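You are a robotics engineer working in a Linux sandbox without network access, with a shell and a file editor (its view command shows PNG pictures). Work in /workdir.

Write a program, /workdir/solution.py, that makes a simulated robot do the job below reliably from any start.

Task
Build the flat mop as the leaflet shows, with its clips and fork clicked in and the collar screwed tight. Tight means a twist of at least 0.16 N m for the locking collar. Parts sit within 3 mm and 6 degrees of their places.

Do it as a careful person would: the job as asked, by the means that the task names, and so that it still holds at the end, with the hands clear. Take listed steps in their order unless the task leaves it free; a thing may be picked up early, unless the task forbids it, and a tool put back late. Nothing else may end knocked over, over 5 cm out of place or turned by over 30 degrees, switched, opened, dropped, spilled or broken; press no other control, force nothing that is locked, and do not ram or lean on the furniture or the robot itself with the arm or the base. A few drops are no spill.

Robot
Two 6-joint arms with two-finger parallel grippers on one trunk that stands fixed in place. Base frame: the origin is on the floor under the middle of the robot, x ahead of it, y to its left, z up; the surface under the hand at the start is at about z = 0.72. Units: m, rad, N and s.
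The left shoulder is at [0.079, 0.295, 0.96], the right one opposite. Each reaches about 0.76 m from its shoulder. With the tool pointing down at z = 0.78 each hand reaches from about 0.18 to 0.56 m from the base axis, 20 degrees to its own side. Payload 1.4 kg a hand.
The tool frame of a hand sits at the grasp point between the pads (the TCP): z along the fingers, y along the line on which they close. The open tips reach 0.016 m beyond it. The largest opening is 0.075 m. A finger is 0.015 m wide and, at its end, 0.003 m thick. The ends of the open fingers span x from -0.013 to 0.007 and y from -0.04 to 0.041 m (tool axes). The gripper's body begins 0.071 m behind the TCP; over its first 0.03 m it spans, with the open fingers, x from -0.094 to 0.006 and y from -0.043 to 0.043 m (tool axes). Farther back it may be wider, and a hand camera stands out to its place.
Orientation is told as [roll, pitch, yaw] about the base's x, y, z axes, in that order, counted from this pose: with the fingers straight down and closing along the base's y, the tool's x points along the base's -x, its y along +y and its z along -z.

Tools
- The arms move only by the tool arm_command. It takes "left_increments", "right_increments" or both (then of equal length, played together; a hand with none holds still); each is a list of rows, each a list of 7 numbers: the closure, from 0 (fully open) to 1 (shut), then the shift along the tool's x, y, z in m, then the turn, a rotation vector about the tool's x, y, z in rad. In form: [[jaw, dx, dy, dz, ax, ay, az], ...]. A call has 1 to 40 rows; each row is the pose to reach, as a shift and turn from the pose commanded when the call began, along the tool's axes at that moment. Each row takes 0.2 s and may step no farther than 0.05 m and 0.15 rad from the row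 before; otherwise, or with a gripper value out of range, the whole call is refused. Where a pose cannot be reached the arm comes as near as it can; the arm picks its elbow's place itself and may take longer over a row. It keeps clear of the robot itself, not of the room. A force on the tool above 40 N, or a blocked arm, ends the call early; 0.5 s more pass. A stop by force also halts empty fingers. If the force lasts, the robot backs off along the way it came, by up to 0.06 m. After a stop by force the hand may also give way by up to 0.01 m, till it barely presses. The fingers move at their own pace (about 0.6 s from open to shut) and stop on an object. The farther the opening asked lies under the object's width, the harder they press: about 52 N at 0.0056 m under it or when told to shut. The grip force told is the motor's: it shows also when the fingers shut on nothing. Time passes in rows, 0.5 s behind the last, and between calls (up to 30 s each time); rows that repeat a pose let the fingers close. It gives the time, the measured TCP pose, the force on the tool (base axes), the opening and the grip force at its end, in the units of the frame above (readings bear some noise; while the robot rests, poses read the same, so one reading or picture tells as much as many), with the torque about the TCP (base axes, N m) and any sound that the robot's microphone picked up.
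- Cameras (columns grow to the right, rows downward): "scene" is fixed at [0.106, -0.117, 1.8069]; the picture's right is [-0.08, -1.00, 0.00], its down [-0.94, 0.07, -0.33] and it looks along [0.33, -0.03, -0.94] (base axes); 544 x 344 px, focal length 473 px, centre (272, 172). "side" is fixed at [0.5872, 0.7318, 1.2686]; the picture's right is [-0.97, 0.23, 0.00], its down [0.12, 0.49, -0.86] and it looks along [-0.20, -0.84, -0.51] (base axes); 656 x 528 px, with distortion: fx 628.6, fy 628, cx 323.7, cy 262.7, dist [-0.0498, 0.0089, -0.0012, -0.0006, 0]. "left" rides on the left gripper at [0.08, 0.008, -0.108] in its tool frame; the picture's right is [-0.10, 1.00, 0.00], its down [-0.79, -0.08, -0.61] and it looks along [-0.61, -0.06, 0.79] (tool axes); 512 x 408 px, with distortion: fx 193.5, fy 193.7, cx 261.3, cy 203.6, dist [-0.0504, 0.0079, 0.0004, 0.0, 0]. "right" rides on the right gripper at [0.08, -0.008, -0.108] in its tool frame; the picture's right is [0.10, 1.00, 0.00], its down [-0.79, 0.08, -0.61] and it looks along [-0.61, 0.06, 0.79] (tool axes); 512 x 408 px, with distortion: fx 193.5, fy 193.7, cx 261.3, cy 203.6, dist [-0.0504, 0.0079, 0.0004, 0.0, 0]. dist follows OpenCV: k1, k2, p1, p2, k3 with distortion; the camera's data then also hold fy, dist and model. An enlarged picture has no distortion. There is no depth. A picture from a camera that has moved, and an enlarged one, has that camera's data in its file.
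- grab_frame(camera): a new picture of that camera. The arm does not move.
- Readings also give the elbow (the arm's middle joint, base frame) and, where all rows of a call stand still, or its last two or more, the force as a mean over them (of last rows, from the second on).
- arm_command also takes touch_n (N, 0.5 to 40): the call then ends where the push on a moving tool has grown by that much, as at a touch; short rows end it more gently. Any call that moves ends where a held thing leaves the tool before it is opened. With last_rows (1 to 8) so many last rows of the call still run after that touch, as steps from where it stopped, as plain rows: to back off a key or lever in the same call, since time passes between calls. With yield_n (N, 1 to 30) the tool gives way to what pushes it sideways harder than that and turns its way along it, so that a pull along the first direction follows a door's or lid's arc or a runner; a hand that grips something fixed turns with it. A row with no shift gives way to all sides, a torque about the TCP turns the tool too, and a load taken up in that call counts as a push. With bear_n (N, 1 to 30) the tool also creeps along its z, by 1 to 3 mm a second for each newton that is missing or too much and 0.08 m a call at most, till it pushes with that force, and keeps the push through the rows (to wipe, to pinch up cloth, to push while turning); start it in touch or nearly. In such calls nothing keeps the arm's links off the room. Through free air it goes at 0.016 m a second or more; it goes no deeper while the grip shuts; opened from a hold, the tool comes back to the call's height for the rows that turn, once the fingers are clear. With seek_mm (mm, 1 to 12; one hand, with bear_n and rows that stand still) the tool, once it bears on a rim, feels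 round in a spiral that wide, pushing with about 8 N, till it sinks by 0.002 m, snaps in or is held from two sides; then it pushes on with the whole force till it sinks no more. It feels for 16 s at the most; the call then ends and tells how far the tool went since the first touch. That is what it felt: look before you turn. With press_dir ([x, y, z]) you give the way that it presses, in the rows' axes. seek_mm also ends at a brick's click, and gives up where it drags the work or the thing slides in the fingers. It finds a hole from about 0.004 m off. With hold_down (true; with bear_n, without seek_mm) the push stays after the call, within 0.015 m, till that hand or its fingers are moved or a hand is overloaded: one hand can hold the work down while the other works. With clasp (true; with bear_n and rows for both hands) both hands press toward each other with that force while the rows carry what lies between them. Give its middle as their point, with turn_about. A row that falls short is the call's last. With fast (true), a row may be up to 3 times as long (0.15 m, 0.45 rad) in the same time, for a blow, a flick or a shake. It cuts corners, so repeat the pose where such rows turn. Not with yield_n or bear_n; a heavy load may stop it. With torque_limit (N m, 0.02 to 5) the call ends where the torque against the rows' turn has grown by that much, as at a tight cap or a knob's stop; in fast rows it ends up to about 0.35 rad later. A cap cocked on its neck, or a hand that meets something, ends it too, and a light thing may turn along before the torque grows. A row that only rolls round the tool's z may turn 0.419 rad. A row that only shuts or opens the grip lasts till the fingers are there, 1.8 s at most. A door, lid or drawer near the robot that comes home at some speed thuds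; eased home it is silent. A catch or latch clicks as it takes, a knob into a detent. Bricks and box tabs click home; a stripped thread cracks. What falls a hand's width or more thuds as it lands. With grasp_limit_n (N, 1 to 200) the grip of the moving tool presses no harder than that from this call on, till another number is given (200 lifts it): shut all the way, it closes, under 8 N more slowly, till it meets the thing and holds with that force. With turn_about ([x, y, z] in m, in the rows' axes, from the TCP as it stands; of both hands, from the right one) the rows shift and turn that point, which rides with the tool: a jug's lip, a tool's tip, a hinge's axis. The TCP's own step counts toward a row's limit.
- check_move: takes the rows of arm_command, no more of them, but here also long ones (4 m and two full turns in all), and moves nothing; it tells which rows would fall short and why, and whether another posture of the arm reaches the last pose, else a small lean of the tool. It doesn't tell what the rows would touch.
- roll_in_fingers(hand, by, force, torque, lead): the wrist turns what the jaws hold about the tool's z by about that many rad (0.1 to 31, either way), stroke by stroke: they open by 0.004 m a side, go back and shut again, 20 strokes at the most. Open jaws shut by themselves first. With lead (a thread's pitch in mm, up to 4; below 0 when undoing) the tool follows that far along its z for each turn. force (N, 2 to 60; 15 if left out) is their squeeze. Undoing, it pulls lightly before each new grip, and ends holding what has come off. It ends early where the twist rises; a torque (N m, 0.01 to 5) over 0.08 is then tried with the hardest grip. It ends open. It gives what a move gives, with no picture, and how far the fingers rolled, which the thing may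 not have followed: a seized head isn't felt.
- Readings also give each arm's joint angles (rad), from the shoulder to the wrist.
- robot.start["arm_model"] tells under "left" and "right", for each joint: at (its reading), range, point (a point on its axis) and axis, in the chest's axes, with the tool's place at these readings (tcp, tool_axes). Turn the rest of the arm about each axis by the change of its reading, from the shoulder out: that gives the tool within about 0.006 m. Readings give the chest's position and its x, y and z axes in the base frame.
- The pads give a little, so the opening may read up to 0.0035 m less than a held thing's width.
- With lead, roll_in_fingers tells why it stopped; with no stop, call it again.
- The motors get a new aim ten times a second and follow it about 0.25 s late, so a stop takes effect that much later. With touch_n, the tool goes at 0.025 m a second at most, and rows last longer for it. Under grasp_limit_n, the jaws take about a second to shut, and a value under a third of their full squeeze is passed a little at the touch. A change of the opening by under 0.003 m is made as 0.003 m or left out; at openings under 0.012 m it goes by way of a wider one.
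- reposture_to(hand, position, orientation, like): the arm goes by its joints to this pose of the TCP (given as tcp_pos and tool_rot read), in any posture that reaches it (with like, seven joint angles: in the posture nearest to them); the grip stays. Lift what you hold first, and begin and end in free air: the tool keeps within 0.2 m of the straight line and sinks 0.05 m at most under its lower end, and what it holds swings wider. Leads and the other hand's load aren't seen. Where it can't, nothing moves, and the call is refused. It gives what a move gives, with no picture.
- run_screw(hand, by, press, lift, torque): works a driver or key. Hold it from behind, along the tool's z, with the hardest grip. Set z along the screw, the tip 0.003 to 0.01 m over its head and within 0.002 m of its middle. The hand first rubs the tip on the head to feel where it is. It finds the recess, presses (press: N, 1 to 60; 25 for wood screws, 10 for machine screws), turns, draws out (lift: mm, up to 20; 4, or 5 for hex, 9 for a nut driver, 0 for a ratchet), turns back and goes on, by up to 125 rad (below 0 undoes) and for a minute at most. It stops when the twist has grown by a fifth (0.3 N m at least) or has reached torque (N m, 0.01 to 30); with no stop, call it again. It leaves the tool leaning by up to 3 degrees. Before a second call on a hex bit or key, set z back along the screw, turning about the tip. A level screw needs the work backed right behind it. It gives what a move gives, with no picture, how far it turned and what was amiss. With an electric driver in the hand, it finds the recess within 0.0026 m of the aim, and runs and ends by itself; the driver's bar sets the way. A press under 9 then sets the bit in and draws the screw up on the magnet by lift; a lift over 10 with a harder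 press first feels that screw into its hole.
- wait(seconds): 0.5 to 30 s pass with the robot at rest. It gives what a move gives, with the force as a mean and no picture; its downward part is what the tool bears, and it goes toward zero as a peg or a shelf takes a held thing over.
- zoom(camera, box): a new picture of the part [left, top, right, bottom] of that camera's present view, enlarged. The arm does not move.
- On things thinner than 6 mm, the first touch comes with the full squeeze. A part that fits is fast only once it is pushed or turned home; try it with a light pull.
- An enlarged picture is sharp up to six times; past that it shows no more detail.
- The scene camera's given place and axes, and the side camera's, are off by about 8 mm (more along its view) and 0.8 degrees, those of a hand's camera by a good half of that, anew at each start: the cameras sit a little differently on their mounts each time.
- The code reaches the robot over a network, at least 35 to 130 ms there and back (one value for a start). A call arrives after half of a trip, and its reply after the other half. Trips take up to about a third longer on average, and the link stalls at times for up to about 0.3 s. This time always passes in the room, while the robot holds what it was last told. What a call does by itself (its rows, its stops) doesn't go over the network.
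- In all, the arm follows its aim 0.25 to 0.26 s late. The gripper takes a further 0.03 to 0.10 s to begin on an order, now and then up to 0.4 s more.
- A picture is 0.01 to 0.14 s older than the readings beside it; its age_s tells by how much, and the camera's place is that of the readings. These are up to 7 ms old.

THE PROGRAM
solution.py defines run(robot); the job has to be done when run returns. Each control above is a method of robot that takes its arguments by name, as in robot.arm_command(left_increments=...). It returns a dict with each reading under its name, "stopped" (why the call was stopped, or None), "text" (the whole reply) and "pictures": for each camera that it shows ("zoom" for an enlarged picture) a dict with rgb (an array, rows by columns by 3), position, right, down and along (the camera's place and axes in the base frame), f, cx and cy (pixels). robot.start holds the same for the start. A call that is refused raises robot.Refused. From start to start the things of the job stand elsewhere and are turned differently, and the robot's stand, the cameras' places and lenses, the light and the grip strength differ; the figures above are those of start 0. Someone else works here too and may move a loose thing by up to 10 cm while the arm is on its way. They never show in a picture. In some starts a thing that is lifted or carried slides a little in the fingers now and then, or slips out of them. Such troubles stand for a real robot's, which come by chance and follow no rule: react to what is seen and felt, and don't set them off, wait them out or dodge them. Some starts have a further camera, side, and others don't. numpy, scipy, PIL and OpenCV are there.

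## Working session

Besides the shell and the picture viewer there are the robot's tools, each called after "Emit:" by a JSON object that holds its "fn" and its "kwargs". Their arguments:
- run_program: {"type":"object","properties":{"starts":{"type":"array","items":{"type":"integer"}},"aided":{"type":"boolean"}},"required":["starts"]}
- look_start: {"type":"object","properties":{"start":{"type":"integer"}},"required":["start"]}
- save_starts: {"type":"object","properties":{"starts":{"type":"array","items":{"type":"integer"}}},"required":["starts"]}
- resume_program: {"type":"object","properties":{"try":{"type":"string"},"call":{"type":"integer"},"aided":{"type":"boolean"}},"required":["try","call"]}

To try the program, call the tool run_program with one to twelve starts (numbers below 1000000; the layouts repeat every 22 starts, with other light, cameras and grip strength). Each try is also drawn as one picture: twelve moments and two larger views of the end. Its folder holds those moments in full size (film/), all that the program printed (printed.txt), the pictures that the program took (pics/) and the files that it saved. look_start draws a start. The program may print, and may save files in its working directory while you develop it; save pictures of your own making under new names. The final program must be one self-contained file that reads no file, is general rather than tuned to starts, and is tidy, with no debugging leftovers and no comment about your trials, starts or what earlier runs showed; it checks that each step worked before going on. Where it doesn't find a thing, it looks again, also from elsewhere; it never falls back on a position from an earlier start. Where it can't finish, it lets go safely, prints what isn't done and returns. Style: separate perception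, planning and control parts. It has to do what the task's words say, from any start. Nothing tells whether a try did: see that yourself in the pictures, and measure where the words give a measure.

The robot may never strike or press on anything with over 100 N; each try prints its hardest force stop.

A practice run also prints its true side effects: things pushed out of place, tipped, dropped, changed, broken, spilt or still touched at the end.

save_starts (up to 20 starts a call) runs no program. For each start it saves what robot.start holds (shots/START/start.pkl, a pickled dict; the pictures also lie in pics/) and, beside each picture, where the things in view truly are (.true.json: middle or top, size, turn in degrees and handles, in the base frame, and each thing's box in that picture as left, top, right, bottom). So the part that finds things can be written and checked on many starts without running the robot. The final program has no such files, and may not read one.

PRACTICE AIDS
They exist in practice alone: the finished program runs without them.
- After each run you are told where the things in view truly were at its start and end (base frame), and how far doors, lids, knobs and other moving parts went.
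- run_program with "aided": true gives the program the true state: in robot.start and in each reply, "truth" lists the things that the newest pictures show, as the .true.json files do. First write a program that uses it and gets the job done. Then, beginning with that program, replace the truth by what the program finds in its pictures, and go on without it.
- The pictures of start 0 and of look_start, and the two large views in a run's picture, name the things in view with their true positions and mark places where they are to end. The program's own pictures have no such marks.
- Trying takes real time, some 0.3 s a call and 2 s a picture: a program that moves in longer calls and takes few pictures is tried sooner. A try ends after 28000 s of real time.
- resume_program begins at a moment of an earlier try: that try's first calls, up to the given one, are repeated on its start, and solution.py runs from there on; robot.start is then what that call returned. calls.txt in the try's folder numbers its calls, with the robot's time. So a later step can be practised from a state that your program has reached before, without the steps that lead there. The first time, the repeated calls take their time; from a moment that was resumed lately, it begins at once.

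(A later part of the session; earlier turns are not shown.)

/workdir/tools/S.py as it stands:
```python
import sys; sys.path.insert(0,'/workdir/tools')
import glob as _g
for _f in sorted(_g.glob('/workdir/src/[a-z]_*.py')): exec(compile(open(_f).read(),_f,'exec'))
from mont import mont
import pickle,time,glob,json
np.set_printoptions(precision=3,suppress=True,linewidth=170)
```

View /tmp/m153.png

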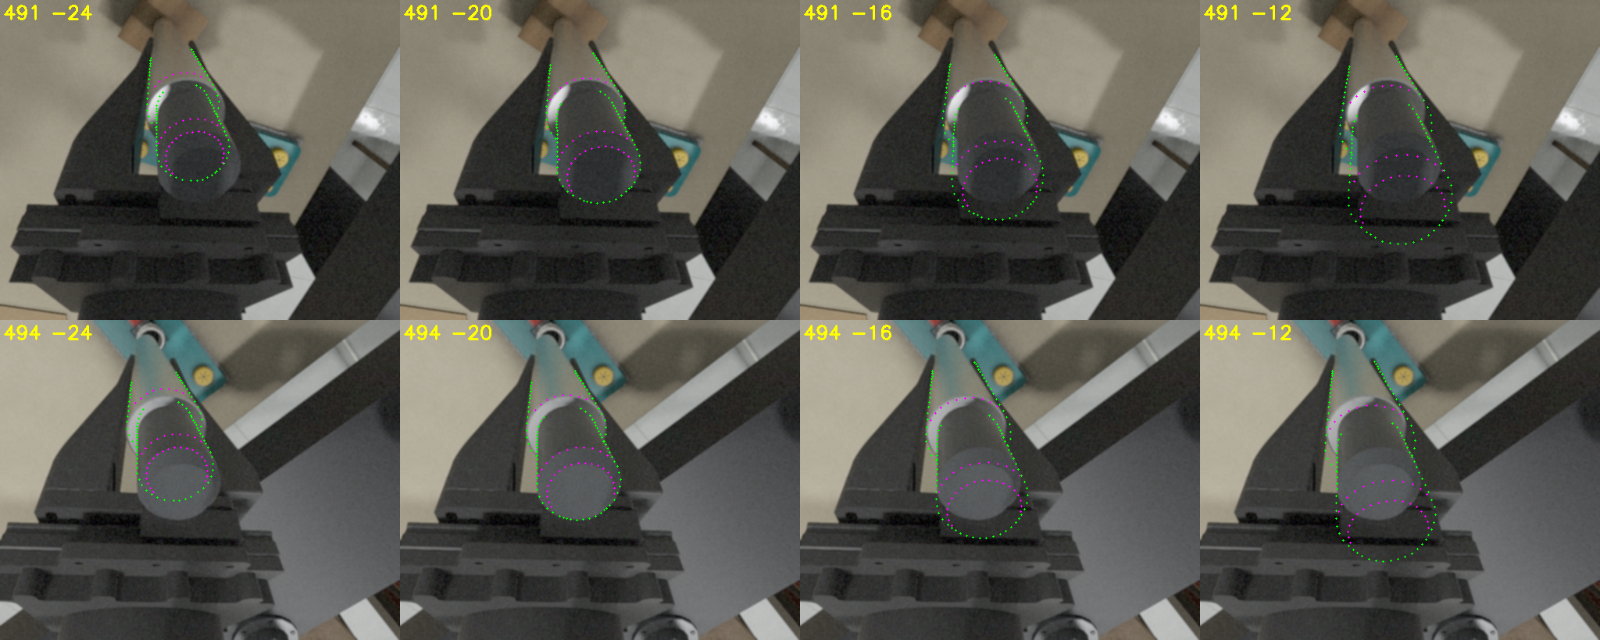

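```bash
cd /workdir && diff -r src src_bak_084; wc -l src/*; grep -n "def sight_load" -A70 src/e_vision.py
```

```text
diff -r src/e_vision.py src_bak_084/e_vision.py
213d212
<     slides = mm(0, -18, -36, 18) if load.kind is TUBE else [0]
215c214
<         swung = [pads @ turn(Y * a * DEG) @ shift(slide * held[:3, 2]) for slide in slides for a in swings]
---
>         swung = [pads @ turn(Y * a * DEG) for a in swings]
   196 src/a_geometry.py
    57 src/b_kinematics.py
   316 src/c_models.py
   298 src/d_perception.py
    70 src/e_calibration.py
   175 src/e_search.py
   301 src/e_vision.py
   155 src/f_planning.py
   258 src/g_transfer.py
   172 src/h_control.py
   269 src/i_worker.py
   392 src/j_fitter.py
    99 src/k_screw.py
   144 src/l_main.py
  2902 total
198:def sight_load(view, tool, load, blockers=()):
199-    """The load as a view shows it in the fingers, where it may have slid or, if nothing else fits, swung far.
200-
201-    One that other things hide is taken to sit as before.
202-    """
203-    pads, held = tool @ shift(PADS), shift(-PADS) @ load.gripped
204-    end_on = load.kind is TUBE and np.hypot(*apply(inv(load.pose), CAMERA)[:2]) < 0.055
205-    shape, last = (end_on_tube_shape() if end_on else load.kind.shape).moved(held), tool @ load.pose @ inv(held)
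206-    shown, whole = (len(visible_edges(shape, last, view, solids).points) for solids in (blockers, ()))
207-    if shown < min(whole / 2, 35):
208-        return load
209-    prior = belief(mm(1.5, 0.5, 1.5), 0.5 * DEG, tool[:3, :3])
210-    fit = kept = fit_edges(shape, last, [view], prior, 2.5 * MM, blockers, pads)
211-    prior = belief(mm(3, 0.5, 3), np.array([0.7, 2, 0.7]) * DEG, tool[:3, :3])
212-    near = range(-12, 13, 3) if end_on else [0]
213-    slides = mm(0, -18, -36, 18) if load.kind is TUBE else [0]
214-    for swings, needed in ((near, 0), (range(-42, 43, 6), 0), (range(-108, 109, 6), SURE)):
215-        swung = [pads @ turn(Y * a * DEG) @ shift(slide * held[:3, 2]) for slide in slides for a in swings]
216-        starts = match(shape, swung, disc(0.014, 2 * MM, tool[:3, 0], tool[:3, 2]), view, 2 * MM, blockers)
217-        slid = best_fit((fit_edges(shape, T, [view], prior, 3 * MM, blockers) for T in starts), kept)
218-        note("   slid?", kept.score, slid.score, gap(pads, slid.pose)[:3] @ tool[:3, :3] * 1000, gap(pads, slid.pose)[3:] @ tool[:3, 1] / DEG)
219-        agreeing = slid.support * slid.count / (fit.support * fit.count + 1e-9)
220-        better = slid.score > fit.score + 0.18 and agreeing > 1 or slid.score > fit.score and agreeing > 1.5
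221-        if better and slid.score > needed:
222-            fit = slid
223-        if fit.score > 0.45 and fit.count > 25:
224-            break
225-    if fit.score < 0.25:
226-        raise Trouble(f"the {load.kind.name} is not seen in the fingers")
227-    seen = inv(tool) @ fit.pose @ held
228-    return replace(load, pose=seen, gripped=load.gripped if fit is kept else seen)
229-
230-
231-def sight_thing(cameras, world, hand, thing, radius):
232-    """The pose of a loose thing within the radius of its last place, and the hand's view that shows it.
233-
234-    The socket looks much the same after a quarter turn, and is taken to be turned as before.
235-    """
236-    kind, blockers = thing.kind, world.blockers(thing)
237-    view = cameras.look(hand, around(thing.hull.corners, radius + 0.005))
238-    lean = 2 * DEG if kind is TUBE else 0.6 * DEG
239-    prior = belief((0.02, 0.02, 2.5 * MM), (lean, lean, 0.3))
240-    turns = (0,) if not kind.period and thing.pose[2, 2] > 0.9 else (-10, 0, 10)
241-    poses = [turn(Z * a * DEG, thing.middle) @ thing.pose for a in turns]
242-    fits = [fit_edges(kind.shape, T, [view], prior, 3 * MM, blockers)
243-            for T in match(kind.shape, poses, disc(radius, 2 * MM), view, 2 * MM, blockers, keep=2)]
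244-    if kind is not TUBE and all(fit.score < 0.7 for fit in fits):
245-        fits.append(find_near(kind, rest_poses(kind, thing.middle), view, radius, 2, blockers))
246-    fit = best_fit(fits)
247-    if fit.score < 0.8 and floor_at([Thing(PLATE, world.plate)], thing.hull.corners[:, None] + ring(0.01, 0, 6)).any():
248-        leaning = find_leaning(kind, thing.pose, view, radius, blockers)
249-        fit = leaning if leaning.score > fit.score + 0.1 else fit
250-    if fit.score < LIKELY:
251-        raise Trouble(f"the {kind.name} is not where it was")
252-    if kind is SOCKET and abs(fit.pose[:3, 0] @ thing.pose[:3, 0]) < 0.7:
253-        fit = fit_edges(kind.shape, fit.pose @ QUARTER_TURN, [view], prior, 2 * MM, blockers)
254-    return fit.pose, view
255-
256-
257-def sight_tube(view, foot, blockers):
258-    """The pose of the tube, which leans by its play over the pose of its foot."""
259-    fits = []
260-    for T in match(TUBE.shape, [foot], disc(0.02, 1.5 * MM), view, 1.5 * MM, blockers):
261-        T = pose(align(Z, apply(T, TUBE_LENGTH * Z) - foot[:3, 3]) @ foot[:3, :3], foot[:3, 3])
262-        fits.append(fit_edges(TUBE.shape, T, [view], belief(1.5 * MM, 4 * DEG), 2 * MM, blockers, foot))
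263-    fit = best_fit(fits)
264-    if fit.score < LIKELY or angle(fit.pose[:3, 2], Z) > 5 * DEG:
265-        raise Trouble("the tube is not seen in the socket")
266-    return fit.pose
267-
268-
```

```bash
cd /workdir && cat /tmp/t153.py; echo ------; cat /tmp/t153c.py; echo -----; cat tools/final.py | head -60
```

```text
from D import *
import S, builtins
def note(*a,**k): print('     ',*[np.round(x,2) if not isinstance(x,str) else x for x in a])
S.note=note
w=ckworld('085_start153/ck_463.pkl'); d=w.d
mount=d['mounts']['right']; load0=w.load
nom=camera_pose(d['lenses']['right']) if False else None
print('load in tool', load0.pose[:3,3]*1000, 'grasp pt', apply(inv(load0.pose),PADS)*1000)
def view(run,n,width=0.0205):
    p=f'/workdir/runs/{run}/pics/{n:03d}_zoom'; j=json.load(open(p+'.json')); rgb=cv2.imread(p+'.png')[...,::-1].copy()
    cam=campose(j); tool=cam@inv(mount)
    bl=[s.moved(tool) for s in finger_solids(width)+HAND_BODY[:1]]
    v=View(rgb,cam,j['f'],(j['cx']-.5,j['cy']-.5),d['chromas']['right'],bl); v.rgb=rgb
    return v,tool
ims=[]
for run,ns in (('085_start153',(514,519,524,527)),('084_start153',(491,494,517,539))):
    load=load0
    for n in ns:
        v,tool=view(run,n)
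        try: load=sight_load(v,tool,load,())
        except Trouble as e: print(e)
        g=gap(load0.pose,load.pose)
        print(run,n,'moved',g[:3]*1000,g[3:]/DEG,'grasp pt',apply(inv(load.pose),PADS)*1000,'foot z',(tool@load.pose)[2,3])
        ims.append(cv2.resize(overlay(v,end_on_tube_shape(),tool@load.pose,f'{run[:3]} {n}',g=0.55),(400,320)))
sheet(ims,4,'/tmp/m153.png')
------
exec(open('/tmp/t153.py').read().split('ims=[]')[0])
ims=[]
for n in (491,494):
  v,tool=view('084_start153',n)
  pads,held=tool@shift(PADS),shift(-PADS)@load0.gripped
  shape=end_on_tube_shape().moved(held)
  prior = belief(mm(3, 0.5, 3), np.array([0.7, 2, 0.7]) * DEG, tool[:3, :3])
  for s in range(-36,13,4):
    T=pads@shift(s*MM*held[:3,2])
    f=fit_edges(shape,T,[v],prior,3*MM,())
    p=inv(tool)@f.pose@held
    print(n,s,'score %.2f sup %.2f col %.2f n%d'%(f.score,f.support,f.colour,f.count),apply(inv(p),PADS)*1000,gap(load0.pose,p)[3:]/DEG)
    if s in (-24,-20,-16,-12): ims.append(cv2.resize(overlay(v,shape,f.pose,f'{n} {s}',g=0.55),(400,320)))
sheet(ims,4,'/tmp/m153.png')
-----
import re,sys
sys.path.insert(0,'/workdir/tools')
from build import build
s=build(out=None)
s=re.sub(r'^ *(note|_seated|_turned|checkpoint)\(.*\)\n','',s,flags=re.M)
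s=s.replace('def note(*a): pass\n','')
open(sys.argv[1] if len(sys.argv)>1 else '/workdir/solution.py','w').write(s)
```

```bash
cd /workdir && cat src/i_worker.py src/l_main.py
```

```text
# =============================================================================
# Control: looking around, taking and putting down
# =============================================================================

class Worker:
    """Moves the arms among the things on the table and keeps the world up to date."""

    def __init__(self, robot):
        self.link, calibration = Link(robot), Calibration()
        self.arms = {hand: Arm(self.link, hand, calibration) for hand in HANDS}
        self.cameras, self.world = Cameras(self.link, self.arms), World(calibration)
        self.load = None
        self.unknown, self.mistaken = [], []
        self.looked_from = {hand: [parked(hand)] for hand in HANDS}

    def space(self, hand):
        solids = self.world.obstacles() + self.unknown
        return Space(hand, self.world.calibration, solids, self.arms[other_hand(hand)].joints)

    def cargo(self, hand):
        return self.load.cloud if self.load and self.load.hand == hand else None

    def travel(self, hand, joints):
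        arm, space = self.arms[hand], self.space(hand)
        for margin, narrows in mm((22, 0), (13, 0), (7, 0), (13, 30), (7, 50)):
            route = space.route(arm.joints, joints, arm.width, self.cargo(hand), margin, narrows)
            if route is not None:
                return arm.travel(route)
        raise Trouble(f"the {hand} arm finds no free way")

    def park(self, *hands):
        for hand in hands:
            if joint_distance(self.arms[hand].joints, parked(hand)) > 0.03:
                self.travel(hand, parked(hand))

    @contextmanager
    def overlooking(self, hand):
        """Turns a parked hand's camera to the middle of the table for a while."""
        self.travel(hand, parked(hand, 0.3))
        yield
        self.park(hand)

    def go(self, hand, tool):
        self.park(other_hand(hand))
        self.travel(hand, inverse(hand, tool)[0])

    def free_hands(self, point):
        """The hands that hold nothing, the one nearer to a point first."""
        hands = [hand for hand in HANDS if self.cargo(hand) is None]
        return sorted(hands, key=lambda hand: np.linalg.norm(point - ARM_BASE[hand]))

    def look_at(self, target, distances, hands=None, across=0 * Z):
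        """Brings a hand's camera to a target, from a posture unlike the last ones; gives the hand."""
        for direction, hand in itertools.product((across, 0 * Z), hands or self.free_hands(target)):
            self.park(other_hand(hand))
            choices = viewpoints(self.space(hand), target, distances, self.arms[hand].width, direction)
            if choices:
                earlier = self.looked_from[hand]
                earlier.append(max(choices, key=lambda q: min(np.linalg.norm(q - other) for other in earlier[-4:])))
                self.travel(hand, earlier[-1])
                return hand
        raise Trouble("no hand gets a view of the place")

    @contextmanager
    def keeping_high(self):
        """Keeps the arms above the parts, while it is not known where they lie."""
        self.unknown = [box((0.15, -1, 0), (1, 1, TABLE_Z + 0.085))]
        if self.world.stand:
            self.unknown.append(drum(((0.04, 0), (0.04, 0.23)), self.world.stand.pose, 12))
        try:
            yield
        finally:
            self.unknown = []

    def spot_plate(self):
        """Finds the plate with the scene camera, or else with a hand's; gives that camera's name and the pose seen."""
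        for name in ("scene", *self.free_hands(self.world.plate[:3, 3])):
            with self.overlooking(name) if name in HANDS else nullcontext(), suppress(Trouble):
                seen = find_plate(self.cameras, self.world, name)
                self.world.calibration.loosen_plate(0.02, seen)
                return name, seen
        raise Trouble("the plate is not in sight")

    def wake(self):
        """Parks the arms over whatever lies below them, and fits the cameras and the arms to the scene."""
        world, cameras = self.world, self.cameras
        for hand, arm in self.arms.items():
            self.unknown = [box((0.3, -1, 0), (1, 1, min(arm.tool[2, 3] - 0.03, 0.99)))]
            world.wall = min(-0.62, arm.tool[1, 3] - 0.1)
            if arm.width < WIDEST - 2 * MM:
                arm.open_to(WIDEST)
            self.park(hand)
        (finder, seen), mounted = self.spot_plate(), {}
        for hand in HANDS:
            with self.overlooking(hand), suppress(Trouble):
                cameras.balance(hand)
                mounted[hand] = cameras.fit_mount(hand)
                sight_plate(cameras, world, hand, 0.05)
        cameras.align(finder, seen, world.plate)
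        views = cameras.tiles("scene") + [cameras.look("right")]
        world.leaflet = find_leaflet([cameras.look("scene"), views[-1]], world.plate)
        world.stand = next(iter(search(STAND, views, world.built_things(), 1, doubt=6)), None)
        world.wall = right_edge(bare_table(views))
        with self.keeping_high():
            for hand, count in itertools.product(HANDS[::-1], range(4)):
                with suppress(Trouble):
                    self.look_at(world.plate[:3, 3], (0.25, 0.3, 0.36, 0.43, 0.5), [hand])
                    mounted[hand] = mounted[hand] or cameras.fit_mount(hand)
                    sight_plate(cameras, world, hand, 0.03 if count < 2 else 0.012)
            self.park(*HANDS)

    def outlooks(self):
        """Sets of views of the table: from the scene camera first, then from the hands at more and more places."""
        cameras = self.cameras
        views = cameras.tiles("scene")
        self.world.bare = bare_table(views + [cameras.look("right")])
        yield views
        for hand in HANDS[::-1]:
            with self.overlooking(hand):
                views = cameras.tiles(hand)
            yield views
        for y, x in itertools.product((-0.42, -0.12, 0.18), (0.35, 0.6)):
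            with suppress(Trouble):
                with self.keeping_high():
                    hand = self.look_at(np.array([x, y, TABLE_Z]), (0.3, 0.36, 0.43, 0.5))
                yield [cameras.look(hand, table_patch((x - 0.16, x + 0.16), (y - 0.18, y + 0.18)))]

    def relocate_plate(self):
        """Finds the plate anew, wherever it may have got to."""
        finder, seen = self.spot_plate()
        for hand in self.free_hands(seen[:3, 3]):
            with self.overlooking(hand), suppress(Trouble):
                sight_plate(self.cameras, self.world, hand, 0.03)
                break
        self.cameras.align(finder, seen, self.world.plate)

    def survey(self, kinds, fallen=False):
        """Finds the plate, the stand and the loose parts of these kinds, which may have fallen."""
        world = self.world
        self.park(*HANDS)
        world.loose = []
        self.relocate_plate()
        found = {kind: [] for kind in (STAND, TUBE, CLIP, COLLAR, PIN, FORK, SOCKET) if kind in kinds or kind is STAND}
        for views in self.outlooks():
            known = world.built_things() + [world.leaflet] * bool(world.leaflet)
            for kind in found:
                count = max(kinds.count(kind), 1)
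                if kind is TUBE and found[STAND]:
                    found[TUBE] = find_tube(views, found[STAND][0], known, found[TUBE], self.mistaken)
                elif sum(thing.score > GOOD for thing in found[kind]) < count:
                    found[kind] = search(kind, views, known, count, fallen and kind is not STAND,
                                         found=found[kind], mistaken=self.mistaken)
                known += [thing for thing in found[kind][:count] if thing.score > FAINT]
            world.stand = next((thing for thing in known if thing.kind is STAND), world.stand)
            world.loose = [thing for thing in known if thing.kind in kinds and thing in found[thing.kind]]
            if found[STAND] and sum(thing.score > GOOD for thing in world.loose) == len(kinds):
                break
        if not world.stand:
            raise Trouble("the stand is not in sight")
        world.wall = min([world.wall] + [thing.hull.low[1] - 0.04 for thing in world.fixtures() + world.loose
                                         if thing.score > GOOD and thing.kind is not LEAFLET])

    def examine(self, thing, across=0 * Z):
        """Measures a loose thing's pose from nearby; gives the view."""
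        hand = self.look_at(thing.middle, (0.17, 0.21, 0.26, 0.32, 0.4), across=across)
        return self.measure(thing, hand, 0.025)

    def orient(self, socket):
        """Finds which way an upright socket's cross hole runs, which shows only from the side."""
        evidence, blockers = 0.0, self.world.blockers(socket)
        for _ in range(5):
            view = self.examine(socket, across=Z)
            evidence += hole_shown(socket.pose, view, blockers) - hole_shown(socket.pose @ QUARTER_TURN, view, blockers)
            note("HOLE", evidence, np.abs(unit(apply(inv(socket.pose), view.eye))))
            if abs(evidence) > 1.2:
                break
        if evidence < 0:
            socket.pose = socket.pose @ QUARTER_TURN

    def measure(self, thing, hand, radius):
        try:
            seen, view = sight_thing(self.cameras, self.world, hand, thing, radius)
        except Trouble:
            self.mistaken.append(thing)
            raise
        thing.pose = thing.kind.twin_near(seen, thing.pose)
        return view

    def grip(self, visit, thing):
        """Grips a part as a visit says, after a close look at it; tells whether it lay as the visit supposed."""
        arm, planned = self.arms[visit.hand], thing.pose
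        self.park(other_hand(arm.hand))
        arm.open_to(visit.grasp.width + FINGER_GAP)
        hover = visit.tool @ shift(-STAND_OFF * Z)
        self.go(arm.hand, hover)
        approach = Approach(arm, hover, hover[:3, 2])
        approach.settle(hover)
        self.measure(thing, arm.hand, 0.02)
        tool = thing.pose @ inv(planned) @ visit.tool
        change = gap(visit.tool, tool)
        if np.linalg.norm(change[:3]) > 10 * MM or np.linalg.norm(change[3:]) > 6 * DEG:
            return False
        approach.settle(tool @ shift(-STAND_OFF * Z), 1 * MM)
        with arm.way_back(visit.grasp.width + FINGER_GAP):
            for back, allowed in mm((30, 9), (10, 7), (0, 5.5)):
                arm.slide(tool @ shift(-back * Z), 0.006)
                miss = (inv(tool) @ arm.tool)[:3, 3] + back * Z
                note("pick miss", miss * 1000)
                if np.linalg.norm(miss - max(miss[2], 0) / 2 * Z) > allowed:
                    raise Trouble(f"the fingers met something on the way to the {thing.kind.name}")
            off = gap(shift(PADS), inv(arm.tool) @ tool @ shift(PADS)) * (1, 0, 1, 0, 1, 0)
            arm.open_to(0)
            if abs(arm.width + 1.5 * MM - visit.grasp.width) > 5 * MM:
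                raise Trouble(f"the fingers missed the {thing.kind.name}")
        self.world.loose.remove(thing)
        in_hand = nudge(shift(PADS), off) @ shift(-PADS) @ inv(visit.grasp.tool)
        self.load = Load(arm.hand, thing.kind, visit.grasp.width, thing.pose, in_hand, in_hand)
        return True

    def pick(self, visit, thing):
        if self.grip(visit, thing):
            arm = self.arms[visit.hand]
            arm.slide(shift(visit.station.out) @ arm.tool, 0.008)
            self.check_load()
        return self.load is not None

    def holds(self):
        return self.load is not None and abs(self.arms[self.load.hand].width + 1.5 * MM - self.load.width) < 8 * MM

    def check_load(self, also=()):
        """Measures how the part sits in the fingers; gives the view, which also holds the further points."""
        load, arm = self.load, self.arms[self.load.hand]
        if not self.holds():
            raise Trouble(f"the {load.kind.name} has slipped out of the fingers")
        corners = apply(arm.tool @ load.pose, load.kind.hull.corners)
        view = self.cameras.look(load.hand, around([*corners, *also], 0.012))
        self.load = sight_load(view, arm.tool, load, self.world.blockers())
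        return view

    def check_room(self, planned, tool):
        """Makes sure that the hand can still take the load, which may have slid since the plan, to a tool's pose."""
        load = self.load
        swung = np.linalg.norm(gap(planned.pose, load.pose)[3:]) > 25 * DEG
        if swung or load.gripped is not planned.gripped and not self.space(load.hand).admits(tool, load.width):
            raise Trouble(f"the {load.kind.name} has slid too far in the fingers")

    def let_go(self):
        """Opens the fingers and draws them back."""
        load, self.load = self.load, None
        arm = self.arms[load.hand]
        arm.open_to(load.width + FINGER_GAP * 0.8)
        arm.slide(arm.tool @ shift(-STAND_OFF * Z), 0.008)

    def put_down(self, visit):
        """Sets the held part down at a station on the way, and looks where it has come to lie."""
        arm, planned = self.arms[visit.hand], self.load
        self.go(arm.hand, shift(visit.station.out) @ visit.tool)
        with suppress(Trouble):
            self.check_load()
        tool = visit.pose @ inv(self.load.pose)
        self.check_room(planned, tool)
        Approach(arm, tool, -Z).settle(shift(0.01 * Z) @ tool, 2 * MM)
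        arm.slide(shift(-3 * MM * Z) @ tool, 0.002)
        note("down", gap(tool, arm.tool)[:3] * 1000, arm.push)
        arm.relax()
        thing = Thing(self.load.kind, self.load.kind.twin_near(visit.station.pose, visit.pose))
        self.let_go()
        self.world.loose.append(thing)
        self.measure(thing, arm.hand, 0.01)
def note(*a): pass
# =============================================================================
# Control: the whole job
# =============================================================================

MOST_TROUBLES = 10
MISHAPS = Trouble, ValueError, LookupError


class Builder(Fitter):
    """Works through the leaflet's steps, and takes up again what went wrong."""

    def __init__(self, robot):
        super().__init__(robot)
        self.awake = self.tight = self.done = False

    def missing(self):
        """The kinds of the parts that should lie loose."""
        kinds = [step.kind for step in STEPS[len(self.world.built):]]
        if self.load:
            kinds.remove(self.load.kind)
        return kinds

    @staticmethod
    def purpose(step, kind, T):
        """The step, if a part that lies so is to be taken for it. A socket that has fallen is first stood up."""
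        return step if kind is step.kind and (kind is not SOCKET or T[2, 2] > 0.9) else None

    def choose(self, step):
        """The visit that takes the next part for a step, or else one that is in its way; and that part."""
        world = self.world
        things = sorted((thing for thing in world.loose if thing.kind is step.kind), key=lambda thing: -thing.score)
        if not things:
            raise Trouble(f"no {step.kind.name} is in sight")
        fallen = step.kind is not FORK and things[0].pose[2, 2] < 0.7
        for closely, thing in itertools.product((False, True)[int(fallen):], things):
            if closely:
                self.examine(thing)
            if self.purpose(step, SOCKET, thing.pose):
                self.orient(thing)
            with suppress(Trouble):
                return plan_pick(world, self.purpose(step, thing.kind, thing.pose), thing), thing
        other = plan_clearing(world, self.purpose(step, things[0].kind, things[0].pose), things[0])
        return plan_pick(world, None, other), other

    def bring(self, step):
        """Brings a part to its seat, with as many new grips as that needs."""
        for _ in range(12):
            if self.load is None and not self.pick(*self.choose(step)):
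                continue
            visit = plan_place(self.world, self.purpose(step, self.load.kind, self.load.lay), self.load)
            if visit.station.seat is not None:
                checkpoint(self, "holding")
                self.insert(step, visit)
                return self.secure(visit.hand)
            self.put_down(visit)
        raise Trouble(f"the {step.kind.name} does not get to its seat")

    def proceed(self):
        """Does the next thing that is due."""
        if not self.awake:
            self.wake()
            self.awake = True
            self.survey(self.missing())
        elif self.last and not self.last.secured:
            self.secure()
        elif len(self.world.built) < len(STEPS):
            checkpoint(self, f"step {len(self.world.built)}")
            self.bring(STEPS[len(self.world.built)])
        elif not self.tight:
            checkpoint(self, "screw")
            Screwing(self).run()
            self.tight = True
        else:
            self.review()
            self.park(*HANDS)
            self.done = True
            print("Done." if self.link.latched else "Not done: click the fork in")

    def review(self):
        """Makes sure that the collar has gone down its thread, and makes good what screwing it has worked loose."""
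        off = self.inspect(STEP_OF[COLLAR], COLLAR_SEAT)
        if off is None or off[2, 3] > 3.5 * MM:
            self.tight = False
            raise Trouble("the collar is not down")
        checkpoint(self, "review")
        self.refasten()
        self.dress_pin()

    def recover(self):
        """Looks at everything anew. A part that gives trouble twice is put down, to be taken afresh.

        If that is the pin, the socket may be at fault and is fitted anew.
        """
        if not self.holds():
            self.load = None
        if not self.awake:
            return
        self.survey(self.missing(), fallen=True)
        if self.last and self.last.step.kind is SOCKET:
            self.last.secured = False
        if self.load:
            self.load.troubles += 1
            kind = self.load.kind
            if self.load.troubles > 1 and kind is not TUBE:
                self.put_down(plan_place(self.world, None, self.load))
                if kind is PIN and self.world.built[-1][0] is SOCKET:
                    self.unfit(STEP_OF[SOCKET], np.eye(4))

    def build(self):
        troubles, troubled = [], False
        while not self.done:
            try:
                if troubled:
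                    self.recover()
                troubled = False
                self.proceed()
            except MISHAPS as trouble:
                print(f"Trouble: {trouble}.")
                note("TROUBLE", trouble, "" if isinstance(trouble, Trouble) else traceback.format_exc()[-900:])
                checkpoint(self, "trouble")
                troubled = True
                troubles.append(len(self.world.built))
                if troubles.count(troubles[-1]) >= MOST_TROUBLES:
                    return self.give_up()

    def give_up(self):
        """Puts down what a hand holds, parks the arms and tells what is not done."""
        for anywhere in (True, True, False):
            with suppress(*MISHAPS):
                if self.holds():
                    load = self.load
                    back = Visit(load.hand, Station(load.lay, 0.06 * Z), load.lay, load.grasp)
                    self.put_down(plan_place(self.world, None, load) if anywhere else back)
        for hand in HANDS:
            with suppress(*MISHAPS):
                self.park(hand)
        fitted = len(self.world.built) - bool(self.last and not self.last.secured)
        left = [f"fit the {step.kind.name}" for step in STEPS[fitted:]]
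        print("Not done:", ", ".join(left + ["tighten the collar"] * (not self.tight) + ["set the pin square"]))


def run(robot):
    Builder(robot).build()
```

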